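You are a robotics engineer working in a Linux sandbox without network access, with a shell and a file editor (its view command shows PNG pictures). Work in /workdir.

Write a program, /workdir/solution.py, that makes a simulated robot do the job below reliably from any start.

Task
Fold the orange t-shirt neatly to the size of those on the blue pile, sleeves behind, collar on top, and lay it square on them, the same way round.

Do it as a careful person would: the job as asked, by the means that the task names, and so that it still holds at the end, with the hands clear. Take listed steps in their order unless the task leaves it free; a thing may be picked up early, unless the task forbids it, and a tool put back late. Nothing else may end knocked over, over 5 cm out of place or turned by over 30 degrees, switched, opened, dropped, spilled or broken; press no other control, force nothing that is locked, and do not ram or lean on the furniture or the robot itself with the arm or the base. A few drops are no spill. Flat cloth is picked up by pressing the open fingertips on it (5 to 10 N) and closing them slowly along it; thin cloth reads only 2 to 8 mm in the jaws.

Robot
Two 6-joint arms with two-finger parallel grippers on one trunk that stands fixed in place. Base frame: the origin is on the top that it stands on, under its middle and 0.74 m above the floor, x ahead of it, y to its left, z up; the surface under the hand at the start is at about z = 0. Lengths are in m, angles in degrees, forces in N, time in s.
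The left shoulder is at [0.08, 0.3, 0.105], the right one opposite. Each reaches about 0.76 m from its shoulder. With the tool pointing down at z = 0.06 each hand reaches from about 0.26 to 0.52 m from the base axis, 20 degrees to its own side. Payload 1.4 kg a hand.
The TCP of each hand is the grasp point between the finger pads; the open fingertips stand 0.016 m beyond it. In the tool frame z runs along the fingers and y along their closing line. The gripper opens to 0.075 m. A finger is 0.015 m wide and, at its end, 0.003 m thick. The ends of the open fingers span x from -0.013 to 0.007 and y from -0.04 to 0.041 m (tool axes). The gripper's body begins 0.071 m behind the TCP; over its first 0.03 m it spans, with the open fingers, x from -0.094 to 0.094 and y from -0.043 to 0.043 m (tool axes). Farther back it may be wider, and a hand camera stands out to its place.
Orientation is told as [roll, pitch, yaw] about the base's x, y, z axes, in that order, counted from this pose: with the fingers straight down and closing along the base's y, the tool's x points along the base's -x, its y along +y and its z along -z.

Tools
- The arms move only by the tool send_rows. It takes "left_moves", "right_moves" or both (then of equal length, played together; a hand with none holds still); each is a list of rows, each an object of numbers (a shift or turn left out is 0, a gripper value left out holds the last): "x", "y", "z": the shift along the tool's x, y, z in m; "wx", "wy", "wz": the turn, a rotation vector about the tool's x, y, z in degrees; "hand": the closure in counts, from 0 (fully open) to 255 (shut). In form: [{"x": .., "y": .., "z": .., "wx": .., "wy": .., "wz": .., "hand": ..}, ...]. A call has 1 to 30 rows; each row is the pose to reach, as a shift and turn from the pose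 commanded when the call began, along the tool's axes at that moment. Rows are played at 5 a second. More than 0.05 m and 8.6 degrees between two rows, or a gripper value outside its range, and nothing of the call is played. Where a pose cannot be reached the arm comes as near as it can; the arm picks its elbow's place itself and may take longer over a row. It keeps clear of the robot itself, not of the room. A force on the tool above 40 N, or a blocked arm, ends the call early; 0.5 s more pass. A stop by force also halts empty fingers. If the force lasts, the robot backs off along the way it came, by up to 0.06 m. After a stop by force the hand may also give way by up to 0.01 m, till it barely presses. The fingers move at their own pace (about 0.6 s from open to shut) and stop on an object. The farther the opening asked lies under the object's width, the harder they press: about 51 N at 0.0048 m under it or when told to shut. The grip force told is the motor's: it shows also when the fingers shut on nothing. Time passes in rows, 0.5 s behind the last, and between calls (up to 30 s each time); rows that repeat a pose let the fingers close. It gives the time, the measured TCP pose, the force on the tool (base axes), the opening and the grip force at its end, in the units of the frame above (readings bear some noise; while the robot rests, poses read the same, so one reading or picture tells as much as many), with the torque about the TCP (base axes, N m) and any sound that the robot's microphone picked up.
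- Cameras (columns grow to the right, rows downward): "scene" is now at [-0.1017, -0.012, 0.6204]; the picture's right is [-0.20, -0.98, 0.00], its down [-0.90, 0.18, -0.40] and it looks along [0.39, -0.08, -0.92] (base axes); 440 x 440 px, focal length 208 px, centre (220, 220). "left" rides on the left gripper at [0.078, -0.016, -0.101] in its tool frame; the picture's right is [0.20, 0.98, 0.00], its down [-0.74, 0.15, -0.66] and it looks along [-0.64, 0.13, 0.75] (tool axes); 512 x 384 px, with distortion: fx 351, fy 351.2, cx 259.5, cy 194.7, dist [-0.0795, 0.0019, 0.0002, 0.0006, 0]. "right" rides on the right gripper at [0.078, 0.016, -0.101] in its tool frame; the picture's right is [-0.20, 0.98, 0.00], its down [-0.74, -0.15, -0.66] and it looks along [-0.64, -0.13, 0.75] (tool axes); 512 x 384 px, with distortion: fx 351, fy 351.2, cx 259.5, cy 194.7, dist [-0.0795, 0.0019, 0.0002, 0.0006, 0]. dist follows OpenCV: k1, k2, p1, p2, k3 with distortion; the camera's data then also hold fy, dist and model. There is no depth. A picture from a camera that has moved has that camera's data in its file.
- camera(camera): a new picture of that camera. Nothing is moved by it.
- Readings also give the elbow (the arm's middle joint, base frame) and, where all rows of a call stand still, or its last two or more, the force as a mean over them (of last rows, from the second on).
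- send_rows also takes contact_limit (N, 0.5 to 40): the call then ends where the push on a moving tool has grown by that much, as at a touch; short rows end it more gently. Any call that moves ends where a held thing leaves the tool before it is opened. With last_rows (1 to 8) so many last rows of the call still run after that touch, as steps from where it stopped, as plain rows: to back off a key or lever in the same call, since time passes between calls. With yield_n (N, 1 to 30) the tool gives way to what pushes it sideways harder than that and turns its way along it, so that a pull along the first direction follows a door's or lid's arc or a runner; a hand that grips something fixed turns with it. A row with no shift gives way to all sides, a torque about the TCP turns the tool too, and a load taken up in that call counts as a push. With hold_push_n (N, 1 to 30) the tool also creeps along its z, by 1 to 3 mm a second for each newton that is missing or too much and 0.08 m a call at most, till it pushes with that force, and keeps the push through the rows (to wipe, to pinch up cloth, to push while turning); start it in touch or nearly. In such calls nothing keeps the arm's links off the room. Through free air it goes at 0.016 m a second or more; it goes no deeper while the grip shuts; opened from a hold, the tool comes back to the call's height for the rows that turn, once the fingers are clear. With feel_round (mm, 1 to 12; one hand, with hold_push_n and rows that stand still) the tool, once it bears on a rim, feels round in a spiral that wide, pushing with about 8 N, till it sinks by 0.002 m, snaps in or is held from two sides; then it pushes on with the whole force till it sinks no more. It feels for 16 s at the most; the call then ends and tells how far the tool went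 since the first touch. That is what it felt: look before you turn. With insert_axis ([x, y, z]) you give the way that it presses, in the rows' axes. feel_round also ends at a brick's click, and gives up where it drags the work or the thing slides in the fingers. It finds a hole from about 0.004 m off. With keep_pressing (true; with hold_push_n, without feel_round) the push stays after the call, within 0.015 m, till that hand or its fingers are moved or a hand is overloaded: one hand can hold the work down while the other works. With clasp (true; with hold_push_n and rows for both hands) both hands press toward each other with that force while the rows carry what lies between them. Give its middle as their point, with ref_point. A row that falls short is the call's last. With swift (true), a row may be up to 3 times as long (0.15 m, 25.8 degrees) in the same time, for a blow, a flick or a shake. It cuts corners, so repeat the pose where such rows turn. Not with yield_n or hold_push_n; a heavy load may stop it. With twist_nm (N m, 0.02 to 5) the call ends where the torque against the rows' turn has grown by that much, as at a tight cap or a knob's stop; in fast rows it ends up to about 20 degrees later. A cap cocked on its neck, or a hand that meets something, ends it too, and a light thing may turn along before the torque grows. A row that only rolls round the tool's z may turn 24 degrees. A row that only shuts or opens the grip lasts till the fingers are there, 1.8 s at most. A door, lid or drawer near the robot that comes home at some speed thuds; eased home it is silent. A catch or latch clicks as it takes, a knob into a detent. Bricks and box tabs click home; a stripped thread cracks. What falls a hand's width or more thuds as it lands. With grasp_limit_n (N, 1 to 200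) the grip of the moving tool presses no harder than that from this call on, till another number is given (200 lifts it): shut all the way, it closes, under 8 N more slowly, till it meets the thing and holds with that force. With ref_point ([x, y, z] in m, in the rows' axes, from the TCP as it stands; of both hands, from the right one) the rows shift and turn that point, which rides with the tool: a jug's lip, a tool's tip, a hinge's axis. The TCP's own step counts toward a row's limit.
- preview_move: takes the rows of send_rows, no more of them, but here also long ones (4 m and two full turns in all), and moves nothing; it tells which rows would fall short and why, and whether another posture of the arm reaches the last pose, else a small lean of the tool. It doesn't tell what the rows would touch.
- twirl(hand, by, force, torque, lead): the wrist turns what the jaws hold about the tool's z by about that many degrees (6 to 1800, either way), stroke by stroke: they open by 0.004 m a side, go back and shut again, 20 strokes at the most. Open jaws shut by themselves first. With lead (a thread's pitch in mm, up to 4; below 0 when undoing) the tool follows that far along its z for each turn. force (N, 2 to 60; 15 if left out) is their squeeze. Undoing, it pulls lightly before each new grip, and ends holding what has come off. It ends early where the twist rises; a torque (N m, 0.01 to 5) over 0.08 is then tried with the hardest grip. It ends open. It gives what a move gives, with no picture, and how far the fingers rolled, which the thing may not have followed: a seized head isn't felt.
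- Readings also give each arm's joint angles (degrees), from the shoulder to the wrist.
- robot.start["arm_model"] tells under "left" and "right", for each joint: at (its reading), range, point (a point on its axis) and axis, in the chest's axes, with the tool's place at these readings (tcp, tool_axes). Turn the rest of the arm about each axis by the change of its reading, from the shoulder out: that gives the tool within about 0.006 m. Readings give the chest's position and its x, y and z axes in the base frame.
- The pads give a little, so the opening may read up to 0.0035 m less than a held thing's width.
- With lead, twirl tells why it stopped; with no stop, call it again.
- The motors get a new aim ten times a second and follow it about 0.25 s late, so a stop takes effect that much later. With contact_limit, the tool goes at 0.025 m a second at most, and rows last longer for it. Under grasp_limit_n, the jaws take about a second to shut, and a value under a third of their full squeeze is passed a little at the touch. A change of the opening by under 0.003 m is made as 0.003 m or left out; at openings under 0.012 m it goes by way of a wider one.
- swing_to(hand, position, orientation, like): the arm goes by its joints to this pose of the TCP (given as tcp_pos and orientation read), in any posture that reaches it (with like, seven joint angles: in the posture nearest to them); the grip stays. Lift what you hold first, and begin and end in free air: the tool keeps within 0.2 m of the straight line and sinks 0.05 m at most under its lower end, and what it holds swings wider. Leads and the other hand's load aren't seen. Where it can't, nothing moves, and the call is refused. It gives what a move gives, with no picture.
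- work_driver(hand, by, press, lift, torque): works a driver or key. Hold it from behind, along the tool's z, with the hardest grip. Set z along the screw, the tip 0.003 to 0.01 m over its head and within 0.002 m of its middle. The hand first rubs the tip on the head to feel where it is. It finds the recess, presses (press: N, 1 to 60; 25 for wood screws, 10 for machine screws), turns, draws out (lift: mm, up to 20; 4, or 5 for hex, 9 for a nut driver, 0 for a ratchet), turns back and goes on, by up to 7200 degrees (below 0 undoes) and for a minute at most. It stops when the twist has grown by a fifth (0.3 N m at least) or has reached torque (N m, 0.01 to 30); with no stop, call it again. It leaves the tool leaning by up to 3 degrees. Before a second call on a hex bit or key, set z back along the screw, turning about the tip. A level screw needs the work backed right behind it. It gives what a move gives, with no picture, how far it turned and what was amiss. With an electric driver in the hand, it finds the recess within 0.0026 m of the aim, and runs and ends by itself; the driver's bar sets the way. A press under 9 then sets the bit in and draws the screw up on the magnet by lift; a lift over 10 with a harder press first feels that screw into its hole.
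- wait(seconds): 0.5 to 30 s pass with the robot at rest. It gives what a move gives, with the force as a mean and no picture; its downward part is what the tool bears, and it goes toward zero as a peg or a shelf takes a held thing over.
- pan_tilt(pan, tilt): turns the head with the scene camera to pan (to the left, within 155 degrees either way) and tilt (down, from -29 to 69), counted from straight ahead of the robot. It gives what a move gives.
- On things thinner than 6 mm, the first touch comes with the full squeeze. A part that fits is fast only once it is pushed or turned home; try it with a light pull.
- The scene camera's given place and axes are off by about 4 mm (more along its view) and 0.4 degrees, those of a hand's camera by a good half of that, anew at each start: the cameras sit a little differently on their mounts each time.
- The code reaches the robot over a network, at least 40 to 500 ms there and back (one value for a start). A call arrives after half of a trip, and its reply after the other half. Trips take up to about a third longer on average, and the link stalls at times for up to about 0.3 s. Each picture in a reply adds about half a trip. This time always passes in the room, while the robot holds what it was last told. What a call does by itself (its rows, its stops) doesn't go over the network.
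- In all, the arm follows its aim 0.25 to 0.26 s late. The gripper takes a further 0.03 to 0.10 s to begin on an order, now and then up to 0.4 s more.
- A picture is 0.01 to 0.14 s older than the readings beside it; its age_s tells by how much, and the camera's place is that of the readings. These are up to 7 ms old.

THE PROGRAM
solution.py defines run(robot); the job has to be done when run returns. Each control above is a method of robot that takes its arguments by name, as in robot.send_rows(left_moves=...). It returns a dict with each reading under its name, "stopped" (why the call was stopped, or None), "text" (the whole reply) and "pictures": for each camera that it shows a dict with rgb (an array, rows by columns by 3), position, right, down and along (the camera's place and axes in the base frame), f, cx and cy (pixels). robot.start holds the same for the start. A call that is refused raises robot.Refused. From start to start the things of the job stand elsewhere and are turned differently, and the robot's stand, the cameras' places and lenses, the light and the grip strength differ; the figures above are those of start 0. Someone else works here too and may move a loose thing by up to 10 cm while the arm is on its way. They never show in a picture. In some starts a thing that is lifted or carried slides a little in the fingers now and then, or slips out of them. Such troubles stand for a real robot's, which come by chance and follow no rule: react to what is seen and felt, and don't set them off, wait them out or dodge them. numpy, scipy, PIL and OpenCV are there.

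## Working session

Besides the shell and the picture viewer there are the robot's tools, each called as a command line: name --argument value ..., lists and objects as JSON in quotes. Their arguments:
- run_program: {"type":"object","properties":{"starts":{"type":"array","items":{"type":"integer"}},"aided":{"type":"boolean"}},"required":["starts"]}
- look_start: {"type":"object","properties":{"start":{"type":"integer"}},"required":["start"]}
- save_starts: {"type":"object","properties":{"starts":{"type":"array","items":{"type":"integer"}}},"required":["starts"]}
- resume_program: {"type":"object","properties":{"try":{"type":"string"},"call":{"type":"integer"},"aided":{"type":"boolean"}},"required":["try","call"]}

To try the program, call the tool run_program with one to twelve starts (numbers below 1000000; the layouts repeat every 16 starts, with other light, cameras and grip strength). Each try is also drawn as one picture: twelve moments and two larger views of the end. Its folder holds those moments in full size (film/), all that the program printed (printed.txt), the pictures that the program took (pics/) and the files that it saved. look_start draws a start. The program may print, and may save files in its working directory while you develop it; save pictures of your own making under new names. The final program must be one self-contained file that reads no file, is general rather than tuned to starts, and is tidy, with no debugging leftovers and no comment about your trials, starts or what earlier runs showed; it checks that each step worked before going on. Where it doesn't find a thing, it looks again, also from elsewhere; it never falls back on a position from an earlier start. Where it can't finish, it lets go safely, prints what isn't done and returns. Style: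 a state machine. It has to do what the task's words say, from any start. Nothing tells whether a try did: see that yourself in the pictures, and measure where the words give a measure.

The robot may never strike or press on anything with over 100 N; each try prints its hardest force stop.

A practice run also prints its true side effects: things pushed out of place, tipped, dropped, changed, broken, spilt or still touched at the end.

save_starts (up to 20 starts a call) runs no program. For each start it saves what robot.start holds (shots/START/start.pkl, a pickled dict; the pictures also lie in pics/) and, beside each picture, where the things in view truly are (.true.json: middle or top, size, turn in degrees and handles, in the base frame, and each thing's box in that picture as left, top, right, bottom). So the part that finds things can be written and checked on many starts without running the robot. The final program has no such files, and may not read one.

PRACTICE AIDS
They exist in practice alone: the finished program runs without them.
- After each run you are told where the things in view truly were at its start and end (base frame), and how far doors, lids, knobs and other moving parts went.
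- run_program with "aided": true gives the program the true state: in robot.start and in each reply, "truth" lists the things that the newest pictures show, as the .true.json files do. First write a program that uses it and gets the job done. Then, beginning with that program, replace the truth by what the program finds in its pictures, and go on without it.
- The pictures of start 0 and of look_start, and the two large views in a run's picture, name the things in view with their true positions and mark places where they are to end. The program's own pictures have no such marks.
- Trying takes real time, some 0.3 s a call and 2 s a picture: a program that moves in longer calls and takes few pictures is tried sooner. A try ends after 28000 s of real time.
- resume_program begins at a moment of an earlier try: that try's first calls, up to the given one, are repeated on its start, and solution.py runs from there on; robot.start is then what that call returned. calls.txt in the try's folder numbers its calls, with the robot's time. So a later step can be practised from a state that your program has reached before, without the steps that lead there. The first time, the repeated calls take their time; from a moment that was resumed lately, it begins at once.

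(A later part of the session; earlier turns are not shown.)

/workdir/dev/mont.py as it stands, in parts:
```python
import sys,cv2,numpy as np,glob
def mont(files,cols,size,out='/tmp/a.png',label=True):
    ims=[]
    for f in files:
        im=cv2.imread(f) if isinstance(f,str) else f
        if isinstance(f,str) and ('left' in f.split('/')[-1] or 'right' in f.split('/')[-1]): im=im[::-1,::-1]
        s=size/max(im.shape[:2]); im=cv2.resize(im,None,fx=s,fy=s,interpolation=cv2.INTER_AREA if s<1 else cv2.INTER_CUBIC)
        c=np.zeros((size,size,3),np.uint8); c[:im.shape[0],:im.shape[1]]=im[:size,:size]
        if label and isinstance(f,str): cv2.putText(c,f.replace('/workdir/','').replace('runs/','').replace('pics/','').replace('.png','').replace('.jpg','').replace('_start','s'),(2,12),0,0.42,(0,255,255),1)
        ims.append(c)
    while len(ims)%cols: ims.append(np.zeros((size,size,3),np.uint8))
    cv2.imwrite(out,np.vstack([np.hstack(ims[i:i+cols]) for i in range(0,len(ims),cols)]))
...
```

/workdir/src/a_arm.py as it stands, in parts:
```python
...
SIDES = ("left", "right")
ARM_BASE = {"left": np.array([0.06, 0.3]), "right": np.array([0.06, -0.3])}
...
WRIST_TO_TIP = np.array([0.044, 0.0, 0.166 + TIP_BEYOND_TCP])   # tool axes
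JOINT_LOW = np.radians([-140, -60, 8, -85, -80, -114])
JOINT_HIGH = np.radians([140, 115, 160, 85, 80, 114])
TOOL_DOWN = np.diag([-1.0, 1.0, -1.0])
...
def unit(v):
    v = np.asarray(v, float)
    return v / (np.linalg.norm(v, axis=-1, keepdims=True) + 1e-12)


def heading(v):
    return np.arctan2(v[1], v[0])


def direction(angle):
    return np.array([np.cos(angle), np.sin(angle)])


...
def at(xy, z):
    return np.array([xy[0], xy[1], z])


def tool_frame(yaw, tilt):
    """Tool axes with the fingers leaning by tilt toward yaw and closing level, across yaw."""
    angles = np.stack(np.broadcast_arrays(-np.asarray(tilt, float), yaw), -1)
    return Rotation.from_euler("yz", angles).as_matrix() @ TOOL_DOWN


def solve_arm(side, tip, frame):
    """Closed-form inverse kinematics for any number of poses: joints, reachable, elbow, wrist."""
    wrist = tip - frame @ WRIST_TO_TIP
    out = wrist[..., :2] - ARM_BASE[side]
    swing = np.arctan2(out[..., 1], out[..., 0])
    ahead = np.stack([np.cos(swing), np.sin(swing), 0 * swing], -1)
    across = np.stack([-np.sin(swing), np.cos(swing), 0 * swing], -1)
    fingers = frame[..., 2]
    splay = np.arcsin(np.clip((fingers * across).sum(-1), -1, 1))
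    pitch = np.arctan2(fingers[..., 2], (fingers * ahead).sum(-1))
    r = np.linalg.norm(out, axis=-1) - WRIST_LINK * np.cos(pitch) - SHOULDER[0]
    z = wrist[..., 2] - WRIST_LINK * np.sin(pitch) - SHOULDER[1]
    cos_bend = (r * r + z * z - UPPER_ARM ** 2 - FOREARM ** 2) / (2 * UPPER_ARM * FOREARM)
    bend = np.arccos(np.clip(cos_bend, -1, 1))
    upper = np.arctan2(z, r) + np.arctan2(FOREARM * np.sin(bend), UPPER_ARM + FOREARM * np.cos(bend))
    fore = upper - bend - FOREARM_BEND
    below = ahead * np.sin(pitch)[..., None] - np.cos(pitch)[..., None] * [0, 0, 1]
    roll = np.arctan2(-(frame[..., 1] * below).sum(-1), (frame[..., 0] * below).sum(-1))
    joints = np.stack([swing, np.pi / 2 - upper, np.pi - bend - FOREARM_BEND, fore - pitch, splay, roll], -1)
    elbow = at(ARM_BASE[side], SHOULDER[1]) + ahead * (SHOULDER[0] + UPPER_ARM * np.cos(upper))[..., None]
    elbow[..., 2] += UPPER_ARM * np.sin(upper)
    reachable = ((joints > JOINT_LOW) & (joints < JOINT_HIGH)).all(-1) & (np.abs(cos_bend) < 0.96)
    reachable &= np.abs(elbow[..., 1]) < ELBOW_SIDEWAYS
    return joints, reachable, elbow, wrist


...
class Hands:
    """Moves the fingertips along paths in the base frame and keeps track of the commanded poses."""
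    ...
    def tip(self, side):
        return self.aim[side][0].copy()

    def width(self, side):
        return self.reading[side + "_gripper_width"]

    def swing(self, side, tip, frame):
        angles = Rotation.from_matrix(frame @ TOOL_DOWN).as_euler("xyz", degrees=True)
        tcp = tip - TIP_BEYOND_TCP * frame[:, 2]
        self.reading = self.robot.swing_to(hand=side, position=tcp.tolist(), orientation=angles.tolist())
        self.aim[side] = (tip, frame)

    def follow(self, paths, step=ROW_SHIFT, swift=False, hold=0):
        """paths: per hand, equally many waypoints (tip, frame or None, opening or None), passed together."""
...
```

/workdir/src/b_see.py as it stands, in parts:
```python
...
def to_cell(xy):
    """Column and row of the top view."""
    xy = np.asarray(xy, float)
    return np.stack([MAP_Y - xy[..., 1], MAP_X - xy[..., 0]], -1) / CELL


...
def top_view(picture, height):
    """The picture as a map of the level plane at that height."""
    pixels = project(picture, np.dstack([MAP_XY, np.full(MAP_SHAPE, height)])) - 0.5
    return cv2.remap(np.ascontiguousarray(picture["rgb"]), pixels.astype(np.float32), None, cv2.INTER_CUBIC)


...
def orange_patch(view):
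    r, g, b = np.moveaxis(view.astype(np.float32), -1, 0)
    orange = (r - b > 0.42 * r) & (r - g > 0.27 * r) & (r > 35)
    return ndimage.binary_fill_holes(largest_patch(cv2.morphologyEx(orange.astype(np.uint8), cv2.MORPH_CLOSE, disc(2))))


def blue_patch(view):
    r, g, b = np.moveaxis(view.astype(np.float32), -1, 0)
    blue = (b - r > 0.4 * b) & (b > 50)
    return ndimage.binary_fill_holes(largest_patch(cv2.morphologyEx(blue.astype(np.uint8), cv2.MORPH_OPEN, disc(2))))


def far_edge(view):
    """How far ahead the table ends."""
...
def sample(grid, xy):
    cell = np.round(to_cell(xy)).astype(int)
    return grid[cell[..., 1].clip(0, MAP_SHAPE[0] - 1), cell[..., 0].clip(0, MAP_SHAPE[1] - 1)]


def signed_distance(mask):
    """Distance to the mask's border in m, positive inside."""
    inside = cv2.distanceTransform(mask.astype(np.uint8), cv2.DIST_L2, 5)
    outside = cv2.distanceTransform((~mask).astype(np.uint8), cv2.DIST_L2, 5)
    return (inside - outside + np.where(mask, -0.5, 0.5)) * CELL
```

```bash
cd /workdir; sed -i 's/np.pi - bend - FOREARM_BEND, fore/bend + FOREARM_BEND, fore/; s/\[-140, -60, 8,/[-140, -60, 20,/; s/\[140, 115, 160,/[140, 115, 168,/' src/a_arm.py
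cat > dev/dbg.py <<'E'
import os,time,pickle,warnings,traceback,json
warnings.simplefilter('ignore')
START=int(''.join(ch for ch in os.getcwd().split('start')[-1].split('_')[0] if ch.isdigit()) or 0) if 'start' in os.getcwd() else -1
class Spy:
    def __init__(s,r): s.r=r; s.start=r.start; s.n=0; s.log=open('log.txt','w'); s.truth=r.start.get('truth'); s.t0=time.time(); s.clock=0
    def note(s,*a): print('#%d t%.0f'%(s.n,s.clock),*a,file=s.log,flush=True)
    def __getattr__(s,name):
        def f(**k):
            s.n+=1
            try: r=getattr(s.r,name)(**k)
            except Exception as e:
                print(s.n,name,'REFUSED',e,file=s.log,flush=True); raise
            s.clock=r.get('clock',s.clock)
            if r.get('truth') is not None: s.truth=r['truth']
            msg=''
            if 'left_tcp_pos' in r:
                for h in ('left','right'):
                    if h+'_moves' in k or k.get('hand')==h: msg+=' %s %s F%s w%.4f g%.0f'%(h[0].upper(),r[h+'_tcp_pos'],r[h+'_ft_force'],r[h+'_gripper_width'],r[h+'_grip_force'])
                if name=='send_rows': msg+=' n=%d'%len(k.get('left_moves') or k.get('right_moves'))
            if r.get('stopped'): msg+=' STOP '+str(r['stopped'])
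            if name=='send_rows':
                extra=[l for l in r['text'].split('\n') if not l.startswith(('left_','right_','chest','clock','head pan','left joints allow','right joints allow'))]
                if extra: msg+=' | '+' | '.join(extra)
            if name=='camera':
                pickle.dump({'pic':r['pictures'][k['camera']],'truth':r.get('truth')},open('cam%03d.pkl'%s.n,'wb'))
                msg+=' '+k['camera']
                for t in r.get('truth') or []:
                    if 'orange' in t['name']: msg+=' oc %s neck %s open %s top %s'%(t.get('own_corners'),t.get('neck'),t.get('lies_open'),t.get('top_z'))
            print('  %d %s t%.1f w%.0f%s'%(s.n,name,s.clock,time.time()-s.t0,msg),file=s.log,flush=True)
            return r
        return f
    def tee(s):
        t=[x for x in s.truth or [] if 'orange' in x['name']]
        return t[0] if t else None
def save_top(spy,view,tag,pts=(),lines=(),truth=True):
    im=np.ascontiguousarray(view[...,::-1]).copy()
    t=spy.tee() if truth else None
    if t and 'own_corners' in t:
        for p,c,l in zip(t['own_corners']+[t['neck']],[(0,255,0)]*2+[(255,255,0)]*2+[(255,0,255)],'01234'):
            cv2.circle(im,tuple(int(v) for v in to_cell(np.array(p[:2]))),3,c,-1)
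    for p in pts: cv2.drawMarker(im,tuple(int(v) for v in to_cell(np.array(p[:2]))),(0,0,255),cv2.MARKER_CROSS,9,1)
    for l in lines: cv2.polylines(im,[to_cell(np.array(l)[:,:2]).round().astype(np.int32)],False,(255,255,255),1)
    cv2.imwrite('t%03d_%s.jpg'%(spy.n,tag),im[50:410,50:550],[cv2.IMWRITE_JPEG_QUALITY,92])
E
cat > dev/exp1.py <<'E'
PARK={s:(at([0.30,ARM_BASE[s][1]*1.1],0.22),tool_frame(0.,np.radians(25))) for s in SIDES}
def radial(side,xy,tilt=0.):
    return tool_frame(heading(np.asarray(xy[:2])-ARM_BASE[side]),np.radians(tilt))
def park(H):
    H.follow({s:[(*PARK[s],None)] for s in SIDES},step=0.1,swift=True)
def look(H):
    pic=H.robot.camera(camera='scene')['pictures']['scene']; return top_view(pic,0.008)
def best_frame(side,xy,close,z=0.0,slack=25):
    "close: closing direction angle"
    dev,flip,tilt=np.meshgrid(np.radians(np.arange(-slack,slack+1,5)),[-1,1],np.radians(np.arange(-45,61,5)),indexing='ij')
    yaw=(close+dev+flip*np.pi/2).ravel(); F=tool_frame(yaw,tilt.ravel())
    j,ok,e,w=solve_arm(side,at(xy,z),F)
    ok&=solve_arm(side,at(xy,z+0.05),F)[1]
    cost=np.abs(tilt.ravel())+np.abs(dev.ravel())*0.8+0.3*np.abs(j[:,5])+np.where(ok,0,100)
    i=cost.argmin(); return cost[i],F[i]
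def pinch(H,G,opening=0.045,z=-0.008):
    H.follow({s:[(at(xy,0.10),F,opening)] for s,(xy,F) in G.items()},step=0.1,swift=True)
    H.follow({s:[(at(xy,0.04),F,None),(at(xy,z+0.012),F,None),(at(xy,z),F,None),(at(xy,z),F,None)] for s,(xy,F) in G.items()})
    H.follow({s:[(at(xy,z+dz),F,o) for dz,o in ((0.001,opening*.7),(0.002,opening*.4),(0.003,opening*.15),(0.005,0),(0.008,0),(0.012,0))] for s,(xy,F) in G.items()})
def plan_line(free,side,L=0.52):
    rng=np.random.default_rng(0); n=6000
    A=rng.uniform([0.1,-0.4],[0.6,0.4],(n,2)); th=rng.uniform(-np.pi,np.pi,n); B=A+L*direction(th).T
    cl=np.min([sample(free,A+(B-A)*t) for t in np.linspace(0,1,7)],0)
    rB=np.linalg.norm(B-ARM_BASE[side],axis=1); rA=np.linalg.norm(A-ARM_BASE[side],axis=1)
    rA2=np.minimum(*[np.linalg.norm(A-ARM_BASE[s],axis=1) for s in SIDES])
    cost=-np.minimum(cl,0.1)*5+3*np.maximum(0,rB-0.42)+5*np.maximum(0,0.2-rB)+3*np.maximum(0,rA2-0.42)+5*np.maximum(0,0.2-rA2)+np.maximum(0,rA-0.5)+3*np.maximum(0,0.25-rA)
    i=cost.argmin(); return A[i],B[i]
def hang_and_lay(H,side,free):
    A,B=plan_line(free,side)
    out=A-ARM_BASE[side]; top=ARM_BASE[side]+unit(out)*np.clip(np.linalg.norm(out),0.28,0.45)
    p=H.tip(side)
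    H.follow({side:[(at(p,0.12),None,None)]})
    if H.width(side)<0.0005: H.robot.note('EMPTY')
    F=radial(side,top,105)
    H.follow({side:[(at(top,0.64),F,None)]},step=0.07,swift=True)
    H.follow({side:[(at(top,z),F,None) for z in (0.52,0.64,0.52,0.64,0.64,0.64)]},step=0.14,swift=True)
    H.robot.camera(camera='scene')
    H.follow({side:[(at(top+(B-top)*0.1,0.5),radial(side,top,90),None),(at(top+(B-top)*0.8,0.1),radial(side,B,15),None),(at(B,0.02),radial(side,B,0),None)]},step=0.06,swift=True)
    H.follow({side:[(at(B,0.02),None,0.05),(at(B,0.02),None,0.05),(at(B,0.03),None,0.05),(at(B,0.12),None,0.05)]})
    return A,B
def run(robot):
    robot=Spy(robot); H=Hands(robot)
    try:
        robot.pan_tilt(pan=0,tilt=55)
        for s in SIDES: H.swing(s,*PARK[s])
        v=look(H); xe=far_edge(v); pile=blue_patch(v)
        X,Y=MAP_XY[...,0],MAP_XY[...,1]
        table=(X<xe)&(X>0.07)&(np.abs(Y)<0.42)&~((X<0.12)&(np.abs(Y)>0.19))
        free=signed_distance(table&~pile)
        m=orange_patch(v); c=MAP_XY[m].mean(0); save_top(robot,v,'heap',[c])
        side='left' if c[1]>0 else 'right'; F=radial(side,c)
        H.follow({side:[(at(c,0.12),F,0.045),(at(c,0.05),F,0.045)]})
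        H.follow({side:[(at(c,0.05),F,0)]},hold=1)
        for k in range(3):
            A,B=hang_and_lay(H,side,free)
            park(H); v=look(H); m=orange_patch(v); P=MAP_XY[m]
            d=np.linalg.norm(P-B,axis=1); tip=P[d.argmax()]
            near=P[np.linalg.norm(P-tip,axis=1)<0.05].mean(0); u=unit(near-tip)
            g=tip+u*0.012
            if k<2:
                opts={s:best_frame(s,g,heading(u)+(np.pi/2 if START%2 else 0)) for s in SIDES}
                side=min(SIDES,key=lambda s:opts[s][0]+np.linalg.norm(g-ARM_BASE[s]))
                save_top(robot,v,'line',[g],[[A,B]])
                pinch(H,{side:(g,opts[side][1])},0.04)
        tip2=P[np.linalg.norm(P-tip,axis=1).argmax()]; u2=unit(P[np.linalg.norm(P-tip2,axis=1)<0.05].mean(0)-tip2); g2=tip2+u2*0.012
        save_top(robot,v,'line',[g,g2],[[A,B]])
        ends=sorted([(g,u),(g2,u2)],key=lambda e:-e[0][1])
        pinch(H,{s:(e[0],best_frame(s,e[0],heading(e[1])+np.pi/2,slack=90)[1]) for s,e in zip(SIDES,ends)},0.04)
        D=np.linalg.norm(g-g2); robot.note('D',D)
        H.follow({s:[(at(H.tip(s),0.1),None,None)] for s in SIDES})
        sg={'left':1,'right':-1}
        H.follow({s:[(np.array([0.42,sg[s]*D/2,0.4]),tool_frame(-sg[s]*0.5,1.1),None)] for s in SIDES})
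        H.follow({s:[(np.array([0.42,sg[s]*D/2,z]),None,None) for z in (0.3,0.42,0.3,0.42,0.42,0.42)] for s in SIDES},step=0.14,swift=True)
        robot.camera(camera='scene')
        H.follow({s:[(np.array([0.46,sg[s]*D/2,0.28]),None,None),(np.array([0.22,sg[s]*D/2,0.06]),tool_frame(-sg[s]*0.3,0.),None),(np.array([0.19,sg[s]*D/2,0.05]),None,None)] for s in SIDES})
        H.follow({s:[(H.tip(s),None,0.05)]*3+[(at(H.tip(s),0.13),None,None)] for s in SIDES})
        park(H); v=look(H); save_top(robot,v,'diag')
    except Exception as e:
        robot.note('EXC',traceback.format_exc()); print('EXC',e)
E
cat > dev/mk.sh <<'E'
#!/bin/bash
cd /workdir; cat src/*.py dev/dbg.py "$@" > solution.py; python3 -c "import ast;ast.parse(open('solution.py').read())"; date
E
chmod +x dev/mk.sh; dev/mk.sh dev/exp1.py
cat > dev/fake.py <<'E'
# dry run of solution.py against a robot that only follows rows and replays one picture
import sys,os,pickle,numpy as np,runpy
from scipy.spatial.transform import Rotation as Rot
class Fake:
    class Refused(Exception): pass
    def __init__(s,st,pics=None):
        s.start=pickle.load(open(f'/workdir/shots/{st}/start.pkl','rb')); s.r={k:v for k,v in s.start.items() if k!='pictures'}; s.r['text']=''; s.pics=pics
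    def pan_tilt(s,**k): return dict(s.r)
    def wait(s,**k): return dict(s.r)
    def swing_to(s,hand,position,orientation): s.r[hand+'_tcp_pos']=position; s.r[hand+'_orientation']=orientation; return dict(s.r)
    def camera(s,camera):
        if s.pics and camera=='scene':
            d=pickle.load(open(s.pics.pop(0) if len(s.pics)>1 else s.pics[0],'rb')); return {'pictures':{camera:d['pic']},'truth':d['truth'],'stopped':None}
        return {'pictures':{camera:s.start['pictures'][camera]},'stopped':None}
    def send_rows(s,swift=False,**k):
        R0=np.diag([-1.,1,-1]); sc=3 if swift else 1
        for h in ('left','right'):
            rows=k.get(h+'_moves')
            if not rows: continue
            assert len(rows)<=30
            lp=np.zeros(3); lr=Rot.identity()
            for r in rows:
                p=np.array([r[a] for a in 'xyz']); w=Rot.from_rotvec([r['w'+a] for a in 'xyz'],degrees=True)
                assert np.linalg.norm(p-lp)<=0.05*sc and np.degrees((w*lr.inv()).magnitude())<=8.6*sc,(p-lp,np.degrees((w*lr.inv()).magnitude()))
                lp,lr=p,w
            R=Rot.from_euler('xyz',s.r[h+'_orientation'],degrees=True).as_matrix()@R0
            s.r[h+'_tcp_pos']=list((np.array(s.r[h+'_tcp_pos'])+R@lp).round(5)); s.r[h+'_orientation']=list(Rot.from_matrix(R@lr.as_matrix()@R0).as_euler('xyz',degrees=True))
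            s.r[h+'_tcp_pos']=[float(v) for v in s.r[h+'_tcp_pos']]
            s.r[h+'_gripper_width']=max(0.003,0.075*(1-rows[-1]['hand']/255)); s.r[h+'_grip_force']=50; n=len(rows)
        s.r['clock']+=0.2*n+0.7
        return dict(s.r)
if __name__=='__main__':
    for st in sys.argv[1:]:
        os.makedirs(f'/tmp/fk_start{st}',exist_ok=True); os.chdir(f'/tmp/fk_start{st}')
        f=Fake(int(st)); runpy.run_path('/workdir/solution.py')['run'](f); print(st,'clock',round(f.r['clock']))
E
python3 dev/fake.py 0 1 2 4 5 7 8 10 11 13 14 15
```

```text
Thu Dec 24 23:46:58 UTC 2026
0 clock 68
1 clock 68
2 clock 68
4 clock 69
5 clock 68
7 clock 68
8 clock 66
EXC the left hand cannot reach [0.141 0.278 0.1  ]
10 clock 15
11 clock 68
13 clock 69
14 clock 68
15 clock 67
```

run_program --starts '[0,1,2,4,5,7,8,9,11,13,14,15]' --aided true

```text
start 0: the program ran to its end; ended at 81 s after 47 calls; force stops 0; side effects: none; picture: runs/005_start0/film.png
truly, at the start (base frame, m): orange t-shirt middle [0.203, -0.054, 0.028], its own corners (two of the hem, then the upper outer ends) [[0.143, -0.027, 0.002], [0.159, -0.118, 0.002], [0.186, -0.149, 0.001], [0.17, 0.034, 0.001]], the middle of its top edge [0.299, -0.088, 0.002], 20% lying open; folded blue t-shirt middle [0.266, 0.238, 0.031], turned -60.0 degrees; folded blue t-shirt middle [0.272, 0.243, 0.01], turned -62.0 degrees
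truly, at the end (base frame, m): orange t-shirt middle [0.216, -0.012, 0.022], its own corners (two of the hem, then the upper outer ends) [[0.29, 0.012, 0.002], [0.136, -0.194, 0.008], [0.171, -0.228, 0.001], [0.183, 0.225, 0.045]], the middle of its top edge [0.262, 0.004, 0.008], 30% lying open; folded blue t-shirt middle [0.266, 0.238, 0.031], turned -60.0 degrees; folded blue t-shirt middle [0.272, 0.243, 0.01], turned -62.0 degrees

start 1: the program ran to its end; ended at 76 s after 47 calls; force stops 0; side effects: none; picture: runs/005_start1/film.png
truly, at the start (base frame, m): orange t-shirt middle [0.357, 0.169, 0.028], its own corners (two of the hem, then the upper outer ends) [[0.418, 0.147, 0.002], [0.396, 0.236, 0.002], [0.367, 0.265, 0.001], [0.395, 0.084, 0.001]], the middle of its top edge [0.258, 0.197, 0.002], 20% lying open; folded blue t-shirt middle [0.404, -0.183, 0.031], turned 81.0 degrees; folded blue t-shirt middle [0.394, -0.181, 0.01], turned 78.0 degrees
truly, at the end (base frame, m): orange t-shirt middle [0.369, -0.178, 0.06], its own corners (two of the hem, then the upper outer ends) [[0.422, -0.101, 0.052], [0.439, -0.168, 0.043], [0.375, -0.14, 0.061], [0.384, -0.159, 0.068]], the middle of its top edge [0.179, -0.177, 0.003], 27% lying open; folded blue t-shirt middle [0.404, -0.183, 0.031], turned 81.0 degrees; folded blue t-shirt middle [0.394, -0.181, 0.01], turned 78.0 degrees

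start 2: the program ran to its end; ended at 90 s after 47 calls; force stops 0; side effects: none; picture: runs/005_start2/film.png
truly, at the start (base frame, m): orange t-shirt middle [0.31, 0.121, 0.028], its own corners (two of the hem, then the upper outer ends) [[0.375, 0.123, 0.002], [0.321, 0.198, 0.002], [0.284, 0.214, 0.001], [0.377, 0.056, 0.001]], the middle of its top edge [0.208, 0.11, 0.002], 20% lying open; folded blue t-shirt middle [0.365, -0.209, 0.031], turned 78.0 degrees; folded blue t-shirt middle [0.356, -0.207, 0.01], turned 75.0 degrees
truly, at the end (base frame, m): orange t-shirt middle [0.24, -0.008, 0.015], its own corners (two of the hem, then the upper outer ends) [[0.169, 0.155, 0.034], [0.225, 0.054, 0.002], [0.188, -0.2, 0.003], [0.414, 0.079, 0.004]], the middle of its top edge [0.299, -0.089, 0.024], 45% lying open; folded blue t-shirt middle [0.365, -0.209, 0.031], turned 78.0 degrees; folded blue t-shirt middle [0.356, -0.207, 0.01], turned 75.0 degrees

start 4: the program ran to its end; ended at 89 s after 47 calls; force stops 0; side effects: none; picture: runs/005_start4/film.png
truly, at the start (base frame, m): orange t-shirt middle [0.183, -0.14, 0.028], its own corners (two of the hem, then the upper outer ends) [[0.125, -0.11, 0.002], [0.136, -0.202, 0.002], [0.161, -0.234, 0.001], [0.156, -0.051, 0.001]], the middle of its top edge [0.277, -0.18, 0.002], 20% lying open; folded blue t-shirt middle [0.247, 0.321, 0.031], turned -88.0 degrees; folded blue t-shirt middle [0.257, 0.325, 0.01], turned -91.0 degrees
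truly, at the end (base frame, m): orange t-shirt middle [0.257, -0.013, 0.006], its own corners (two of the hem, then the upper outer ends) [[0.168, 0.233, 0.046], [0.351, 0.014, 0.011], [0.189, -0.25, 0.018], [0.453, 0.088, 0.008]], the middle of its top edge [0.35, -0.149, 0.002], 63% lying open; folded blue t-shirt middle [0.247, 0.321, 0.031], turned -88.0 degrees; folded blue t-shirt middle [0.257, 0.325, 0.01], turned -91.0 degrees

start 5: the program ran to its end; ended at 79 s after 47 calls; force stops 0; side effects: none; picture: runs/005_start5/film.png
truly, at the start (base frame, m): orange t-shirt middle [0.285, 0.068, 0.028], its own corners (two of the hem, then the upper outer ends) [[0.35, 0.059, 0.002], [0.31, 0.142, 0.002], [0.276, 0.164, 0.001], [0.34, -0.007, 0.001]], the middle of its top edge [0.184, 0.075, 0.002], 20% lying open; folded blue t-shirt middle [0.315, -0.233, 0.031], turned 67.0 degrees; folded blue t-shirt middle [0.306, -0.238, 0.01], turned 64.0 degrees
truly, at the end (base frame, m): orange t-shirt middle [0.371, -0.168, 0.044], its own corners (two of the hem, then the upper outer ends) [[0.513, -0.126, 0.006], [0.447, -0.108, 0.002], [0.256, -0.181, 0.043], [0.463, -0.217, 0.024]], the middle of its top edge [0.226, -0.206, 0.051], 30% lying open; folded blue t-shirt middle [0.315, -0.233, 0.031], turned 67.0 degrees; folded blue t-shirt middle [0.306, -0.238, 0.01], turned 64.0 degrees

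start 7: the program ran to its end; ended at 80 s after 47 calls; force stops 0; side effects: none; picture: runs/005_start7/film.png
truly, at the start (base frame, m): orange t-shirt middle [0.272, 0.077, 0.028], its own corners (two of the hem, then the upper outer ends) [[0.325, 0.038, 0.002], [0.328, 0.13, 0.002], [0.308, 0.166, 0.001], [0.285, -0.016, 0.001]], the middle of its top edge [0.185, 0.13, 0.002], 20% lying open; folded blue t-shirt middle [0.353, -0.303, 0.031], turned 95.0 degrees; folded blue t-shirt middle [0.341, -0.31, 0.01], turned 93.0 degrees
truly, at the end (base frame, m): orange t-shirt middle [0.286, -0.018, 0.019], its own corners (two of the hem, then the upper outer ends) [[0.27, -0.1, 0.002], [0.247, -0.077, 0.072], [0.443, -0.146, 0.002], [0.188, 0.146, 0.007]], the middle of its top edge [0.389, 0.106, 0.002], 45% lying open; folded blue t-shirt middle [0.353, -0.303, 0.031], turned 95.0 degrees; folded blue t-shirt middle [0.341, -0.31, 0.01], turned 93.0 degrees

start 8: the program ran to its end; ended at 78 s after 47 calls; force stops 0; side effects: none; picture: runs/005_start8/film.png
truly, at the start (base frame, m): orange t-shirt middle [0.347, 0.228, 0.028], its own corners (two of the hem, then the upper outer ends) [[0.41, 0.211, 0.002], [0.381, 0.298, 0.002], [0.35, 0.325, 0.001], [0.392, 0.146, 0.001]], the middle of its top edge [0.247, 0.248, 0.002], 21% lying open; folded blue t-shirt middle [0.226, -0.108, 0.031], turned 109.0 degrees; folded blue t-shirt middle [0.218, -0.118, 0.01], turned 106.0 degrees
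truly, at the end (base frame, m): orange t-shirt middle [0.28, -0.045, 0.034], its own corners (two of the hem, then the upper outer ends) [[0.419, 0.022, 0.003], [0.284, -0.2, 0.007], [0.301, -0.21, 0.001], [0.202, 0.17, 0.007]], the middle of its top edge [0.372, 0.0, 0.009], 42% lying open; folded blue t-shirt middle [0.226, -0.108, 0.031], turned 109.0 degrees; folded blue t-shirt middle [0.218, -0.118, 0.01], turned 106.0 degrees

start 9: the program ran to its end; ended at 64 s after 32 calls; force stops 0; side effects: trial tee is still touched; picture: runs/005_start9/film.png
truly, at the start (base frame, m): orange t-shirt middle [0.259, 0.08, 0.028], its own corners (two of the hem, then the upper outer ends) [[0.324, 0.072, 0.002], [0.282, 0.153, 0.002], [0.248, 0.175, 0.001], [0.316, 0.005, 0.001]], the middle of its top edge [0.157, 0.084, 0.002], 21% lying open; folded blue t-shirt middle [0.326, -0.16, 0.031], turned 81.0 degrees; folded blue t-shirt middle [0.317, -0.157, 0.01], turned 79.0 degrees
truly, at the end (base frame, m): orange t-shirt middle [0.175, 0.12, 0.416], its own corners (two of the hem, then the upper outer ends) [[0.159, 0.104, 0.606], [0.113, 0.146, 0.431], [0.159, 0.119, 0.189], [0.126, 0.071, 0.373]], the middle of its top edge [0.233, 0.166, 0.27], 10% lying open
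EXC the right hand cannot reach [ 0.199 -0.12   0.3  ]

start 11: the program ran to its end; ended at 79 s after 47 calls; force stops 0; side effects: none; picture: runs/005_start11/film.png
truly, at the start (base frame, m): orange t-shirt middle [0.16, 0.06, 0.028], its own corners (two of the hem, then the upper outer ends) [[0.184, 0.121, 0.002], [0.094, 0.101, 0.002], [0.064, 0.074, 0.001], [0.246, 0.096, 0.001]], the middle of its top edge [0.13, -0.037, 0.002], 21% lying open; folded blue t-shirt middle [0.587, 0.073, 0.031], turned 165.0 degrees; folded blue t-shirt middle [0.587, 0.064, 0.01], turned 162.0 degrees
truly, at the end (base frame, m): orange t-shirt middle [0.253, -0.004, 0.005], its own corners (two of the hem, then the upper outer ends) [[0.145, -0.26, 0.004], [0.314, -0.052, 0.001], [0.166, 0.263, 0.003], [0.422, -0.13, 0.001]], the middle of its top edge [0.376, 0.115, 0.002], 70% lying open; folded blue t-shirt middle [0.587, 0.073, 0.031], turned 165.0 degrees

start 13: the program ran to its end; ended at 77 s after 47 calls; force stops 0; side effects: none; picture: runs/005_start13/film.png
truly, at the start (base frame, m): orange t-shirt middle [0.205, 0.106, 0.028], its own corners (two of the hem, then the upper outer ends) [[0.27, 0.109, 0.002], [0.215, 0.183, 0.002], [0.178, 0.199, 0.001], [0.273, 0.042, 0.001]], the middle of its top edge [0.103, 0.094, 0.002], 20% lying open; folded blue t-shirt middle [0.277, -0.289, 0.031], turned 109.0 degrees; folded blue t-shirt middle [0.268, -0.299, 0.01], turned 106.0 degrees
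truly, at the end (base frame, m): orange t-shirt middle [0.2, 0.0, 0.015], its own corners (two of the hem, then the upper outer ends) [[0.162, 0.2, 0.012], [0.142, 0.22, 0.016], [0.269, -0.028, 0.001], [0.308, -0.072, 0.011]], the middle of its top edge [0.217, -0.205, 0.008], 34% lying open; folded blue t-shirt middle [0.277, -0.289, 0.031], turned 109.0 degrees; folded blue t-shirt middle [0.268, -0.299, 0.01], turned 106.0 degrees

start 14: the program ran to its end; ended at 99 s after 47 calls; force stops 0; side effects: none; picture: runs/005_start14/film.png
truly, at the start (base frame, m): orange t-shirt middle [0.212, -0.058, 0.028], its own corners (two of the hem, then the upper outer ends) [[0.147, -0.048, 0.002], [0.186, -0.131, 0.002], [0.22, -0.154, 0.001], [0.158, 0.018, 0.001]], the middle of its top edge [0.313, -0.066, 0.002], 20% lying open; folded blue t-shirt middle [0.263, 0.251, 0.031], turned -84.0 degrees; folded blue t-shirt middle [0.275, 0.26, 0.01], turned -86.0 degrees
truly, at the end (base frame, m): orange t-shirt middle [0.27, -0.011, 0.012], its own corners (two of the hem, then the upper outer ends) [[0.49, 0.135, 0.014], [0.38, -0.131, 0.002], [0.153, -0.244, 0.003], [0.193, 0.217, 0.05]], the middle of its top edge [0.236, -0.013, 0.002], 67% lying open; folded blue t-shirt middle [0.263, 0.251, 0.031], turned -84.0 degrees; folded blue t-shirt middle [0.275, 0.26, 0.01], turned -86.0 degrees

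start 15: the program ran to its end; ended at 85 s after 47 calls; force stops 0; side effects: none; picture: runs/005_start15/film.png
truly, at the start (base frame, m): orange t-shirt middle [0.281, 0.118, 0.028], its own corners (two of the hem, then the upper outer ends) [[0.341, 0.092, 0.002], [0.326, 0.182, 0.002], [0.299, 0.213, 0.001], [0.313, 0.031, 0.001]], the middle of its top edge [0.185, 0.153, 0.002], 21% lying open; folded blue t-shirt middle [0.286, -0.184, 0.031], turned 89.0 degrees; folded blue t-shirt middle [0.276, -0.186, 0.01], turned 87.0 degrees
truly, at the end (base frame, m): orange t-shirt middle [0.266, -0.041, 0.031], its own corners (two of the hem, then the upper outer ends) [[0.238, 0.101, 0.002], [0.267, 0.031, 0.002], [0.349, -0.04, 0.065], [0.307, -0.115, 0.055]], the middle of its top edge [0.351, -0.152, 0.055], 35% lying open; folded blue t-shirt middle [0.286, -0.184, 0.031], turned 89.0 degrees; folded blue t-shirt middle [0.276, -0.186, 0.01], turned 87.0 degrees
```

```bash
cd /workdir/runs; ls; cat 005_start5/log.txt | cut -c1-220; tail -qn1 005_*/log.txt | cut -c1-40
```

```text
002_start1
003_start5
004_start15
004_start5
004_start7
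004_start9
005_start0
005_start1
005_start11
005_start13
005_start14
005_start15
005_start2
005_start4
005_start5
005_start7
005_start8
005_start9
  1 pan_tilt t1.1 w1
  2 swing_to t2.5 w2 L [0.2941, 0.3298, 0.236] F[2.7, 1.1, 4.8] w0.0750 g0
  3 swing_to t3.8 w3 R [0.2924, -0.3295, 0.2345] F[2.4, -1.6, 2.6] w0.0750 g0
  4 camera t3.8 w4 scene oc [[0.35, 0.059, 0.002], [0.31, 0.142, 0.002], [0.276, 0.164, 0.001], [0.34, -0.007, 0.001]] neck [0.184, 0.075, 0.002] open 0.2 top 0.073
  5 send_rows t6.5 w11 L [0.2901, 0.0773, 0.0695] F[1.0, -1.1, 1.4] w0.0450 g0 n=9
  6 send_rows t9.0 w47 L [0.2893, 0.0774, 0.0676] F[0.2, 0.3, 0.6] w0.0036 g50 n=2
  7 send_rows t10.1 w66 L [0.2889, 0.079, 0.1334] F[-4.1, 5.0, -4.6] w0.0036 g50 n=2
  8 send_rows t12.9 w105 L [0.1622, -0.1093, 0.6266] F[-1.7, 4.4, -12.0] w0.0034 g50 n=9
  9 send_rows t15.7 w129 L [0.1576, -0.1044, 0.6355] F[-1.1, 0.9, -2.4] w0.0032 g50 n=6
  10 camera t15.7 w132 scene oc [[0.202, -0.122, 0.482], [0.171, -0.141, 0.553], [0.207, -0.124, 0.376], [0.242, -0.143, 0.331]] neck [0.138, -0.199, 0.346] open 0.11 top 0.655
  11 send_rows t19.8 w171 L [0.4756, 0.2914, 0.0386] F[-6.5, 0.0, 0.3] w0.0029 g50 n=16
  12 send_rows t21.8 w190 L [0.4745, 0.2925, 0.1341] F[-5.9, -0.7, -4.4] w0.0503 g0 n=5
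  13 send_rows t23.1 w193 L [0.2906, 0.3313, 0.2347] F[1.7, -0.5, 4.2] w0.0503 g0 R [0.2925, -0.3298, 0.2344] F[-0.2, 0.4, -0.3] w0.0750 g0 n=3
  14 camera t23.1 w194 scene oc [[0.37, 0.214, 0.002], [0.41, 0.218, 0.022], [0.381, 0.133, 0.012], [0.397, 0.138, 0.001]] neck [0.321, 0.031, 0.003] open 0.25 top 0.061
  15 send_rows t24.8 w195 R [0.321, 0.0291, 0.1131] F[-1.3, -2.6, -1.7] w0.0401 g0 n=4
  16 send_rows t26.5 w202 R [0.3203, 0.0296, 0.0233] F[3.9, 8.2, 8.7] w0.0399 g0 n=5
  17 send_rows t28.3 w219 R [0.3228, 0.029, 0.0248] F[-2.9, -4.1, 0.8] w0.0040 g17 n=6
  18 send_rows t29.6 w231 R [0.322, 0.0279, 0.1352] F[-1.3, -3.8, -3.3] w0.0038 g17 n=3
  19 send_rows t31.9 w251 R [0.2012, 0.1166, 0.6239] F[-3.0, -3.8, -8.0] w0.0036 g16 n=8
  20 send_rows t34.2 w269 R [0.1965, 0.1152, 0.6333] F[0.7, -0.3, -0.8] w0.0034 g15 n=6
  21 camera t34.2 w271 scene oc [[0.197, 0.105, 0.237], [0.262, 0.156, 0.288], [0.149, 0.13, 0.493], [0.213, 0.102, 0.379]] neck [0.212, 0.115, 0.62] open 0.1 top 0.657
  22 send_rows t37.9 w303 R [0.4791, -0.1521, 0.0354] F[-13.0, -3.6, -3.1] w0.0030 g14 n=14
  23 send_rows t39.8 w316 R [0.4766, -0.1515, 0.1329] F[0.9, 0.8, 0.9] w0.0502 g0 n=5
  24 send_rows t41.0 w321 L [0.2907, 0.3315, 0.2342] F[-0.2, -0.9, -0.1] w0.0503 g0 R [0.2943, -0.3316, 0.2344] F[0.6, 2.3, 2.9] w0.0502 g0 n=3
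  25 camera t41.0 w321 scene oc [[0.257, 0.081, 0.004], [0.313, 0.137, 0.009], [0.359, -0.075, 0.031], [0.36, -0.012, 0.001]] neck [0.451, -0.118, 0.022] open 0.31 top 0.076
  26 send_rows t42.5 w322 L [0.2676, 0.1066, 0.112] F[-3.9, 4.6, -4.0] w0.0395 g0 n=3
  27 send_rows t44.2 w328 L [0.266, 0.1053, 0.0184] F[2.7, -3.4, 9.7] w0.0395 g0 n=5
  28 send_rows t46.1 w344 L [0.2635, 0.1047, 0.0195] F[1.5, -0.4, 0.2] w0.0029 g17 n=6
  29 send_rows t47.3 w354 L [0.2632, 0.1063, 0.1323] F[-1.2, 1.2, -4.1] w0.0027 g16 n=3
  30 send_rows t49.8 w375 L [0.1586, -0.1088, 0.6273] F[-2.2, 5.0, -12.0] w0.0027 g16 n=9
  31 send_rows t52.4 w393 L [0.1619, -0.1, 0.6351] F[0.0, -3.1, 5.8] w0.0027 g16 n=6
  32 camera t52.4 w395 scene oc [[0.138, -0.113, 0.591], [0.083, -0.101, 0.466], [0.212, -0.084, 0.238], [0.118, -0.153, 0.326]] neck [0.172, -0.127, 0.267] open 0.11 top 0.658
  33 send_rows t56.5 w428 L [0.4738, 0.2939, 0.0343] F[-9.5, -0.4, -0.9] w0.0027 g16 n=16
  34 send_rows t58.8 w445 L [0.4746, 0.2941, 0.1348] F[13.2, -0.5, 5.0] w0.0503 g0 n=5
  35 send_rows t60.0 w446 L [0.2926, 0.3284, 0.2367] F[-1.3, -2.2, -2.0] w0.0503 g0 R [0.2944, -0.3311, 0.234] F[0.0, -0.3, 0.3] w0.0502 g0 n=3
  36 camera t60.0 w446 scene oc [[0.449, 0.295, 0.002], [0.308, 0.225, 0.014], [0.294, -0.004, 0.001], [0.337, -0.013, 0.023]] neck [0.294, -0.012, 0.029] open 0.39 top 0.055
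  37 send_rows t62.3 w448 L [0.5003, 0.3019, 0.1163] F[-2.8, -0.2, -2.0] w0.0393 g0 R [0.2694, -0.0109, 0.115] F[-1.3, -1.2, -1.3] w0.0391 g0 n=4
  38 send_rows t63.9 w458 L [0.5021, 0.3014, 0.0157] F[7.1, 0.3, 5.3] w0.0393 g0 R [0.2688, -0.0089, 0.0242] F[2.1, 5.4, 9.0] w0.0391 g0 n=5
  39 send_rows t65.8 w482 L [0.5021, 0.3016, 0.0214] F[-5.2, -0.4, -1.0] w0.0000 g38 R [0.271, -0.0125, 0.0256] F[1.3, 0.9, 3.2] w0.0055 g31 n=6
#39 t66 D 0.3895053232747424
  40 send_rows t66.9 w494 L [0.5, 0.3017, 0.1146] F[9.6, 0.8, 4.3] w0.0000 g39 R [0.2718, -0.0131, 0.1091] F[-2.6, -2.9, -3.1] w0.0053 g30 n=2
  41 send_rows t69.7 w526 L [0.4085, 0.2014, 0.4018] F[-2.2, -1.0, -5.8] w0.0000 g38 R [0.4064, -0.2004, 0.4026] F[-5.8, 0.3, -9.6] w0.0047 g50 n=11
  42 send_rows t72.0 w549 L [0.4118, 0.2015, 0.4261] F[-1.0, 1.2, -3.3] w0.0000 g39 R [0.4027, -0.1976, 0.4267] F[-1.3, -0.7, -0.5] w0.0046 g50 n=6
  43 camera t72.0 w551 scene oc [[0.489, -0.142, 0.076], [0.404, -0.108, 0.162], [0.395, -0.162, 0.368], [0.45, -0.207, 0.201]] neck [0.429, -0.196, 0.426] open 0.1 top 0.463
  44 send_rows t75.5 w588 L [0.1897, 0.1957, 0.067] F[5.7, -1.9, 2.5] w0.0000 g39 R [0.1961, -0.1938, 0.068] F[6.3, 1.6, 1.3] w0.0046 g50 n=13
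  45 send_rows t77.9 w606 L [0.1888, 0.1948, 0.1447] F[-3.5, 3.6, -5.0] w0.0502 g0 R [0.1916, -0.1963, 0.1453] F[1.7, 0.1, -2.2] w0.0502 g0 n=5
  46 send_rows t79.1 w607 L [0.2951, 0.3281, 0.2305] F[4.0, 2.8, 5.0] w0.0502 g0 R [0.3008, -0.329, 0.2322] F[-2.7, 1.6, -4.2] w0.0502 g0 n=2
  47 camera t79.1 w607 scene oc [[0.513, -0.126, 0.006], [0.447, -0.108, 0.002], [0.256, -0.181, 0.043], [0.463, -0.217, 0.024]] neck [0.226, -0.206, 0.051] open 0.3 top 0.083
  47 camera t80.6 w674 scene oc [[0.29, 
  47 camera t76.3 w623 scene oc [[0.422,
  47 camera t78.8 w633 scene oc [[0.145,
  47 camera t76.7 w650 scene oc [[0.162,
  47 camera t98.5 w723 scene oc [[0.49, 
  47 camera t84.5 w640 scene oc [[0.238,
  47 camera t89.5 w636 scene oc [[0.169,
  47 camera t88.5 w634 scene oc [[0.168,
  47 camera t79.1 w607 scene oc [[0.513,
  47 camera t79.7 w613 scene oc [[0.27, 
  47 camera t77.6 w625 scene oc [[0.419,
```

```bash
cd /workdir/runs; cat > ../dev/sheet.py <<'E'
import sys,glob,cv2,numpy as np,re
# sheet.py RUN pattern width starts... : one row per start
run,pat,w=sys.argv[1],sys.argv[2],int(sys.argv[3]); starts=sys.argv[4:] or sorted((d.split('start')[-1] for d in glob.glob(f'/workdir/runs/{run}_*')),key=int)
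cols=1760//w; cells=[]
for s in starts:
    fs=[f for f in sorted(glob.glob(f'/workdir/runs/{run}_*start{s}/t*.jpg')) if re.search(pat,f.split('/')[-1])]
    row=[]
    for f in fs:
        im=cv2.imread(f); h=int(w*0.72); k=min(w/im.shape[1],h/im.shape[0]); im=cv2.resize(im,None,fx=k,fy=k,interpolation=cv2.INTER_AREA if k<1 else cv2.INTER_CUBIC)[:h,:w]
        c=np.zeros((h,w,3),np.uint8); c[:im.shape[0],:im.shape[1]]=im
        t=f's{s} '+f.split('/')[-1][1:-4]; cv2.putText(c,t,(2,12),0,0.45,(0,0,0),3); cv2.putText(c,t,(2,12),0,0.45,(0,255,255),1); row.append(c)
    cells.append(row)
n=max(map(len,cells)); blank=np.zeros((int(w*0.72),w,3),np.uint8)
if n<=cols//2 or n==1:
    flat=[c for r in cells for c in r+[blank]*(n-len(r))]; cols=cols//n*n
else:
    cols=min(cols,n); flat=[c for r in cells for c in r+[blank]*(-len(r)%cols)]
flat+=[blank]*(-len(flat)%cols)
cv2.imwrite('/tmp/a.png',np.vstack([np.hstack(flat[i:i+cols]) for i in range(0,len(flat),cols)]))
E
python3 ../dev/sheet.py 005 'line|diag' 420 0 2 4 7 11 14
```

```text
(no output)
```

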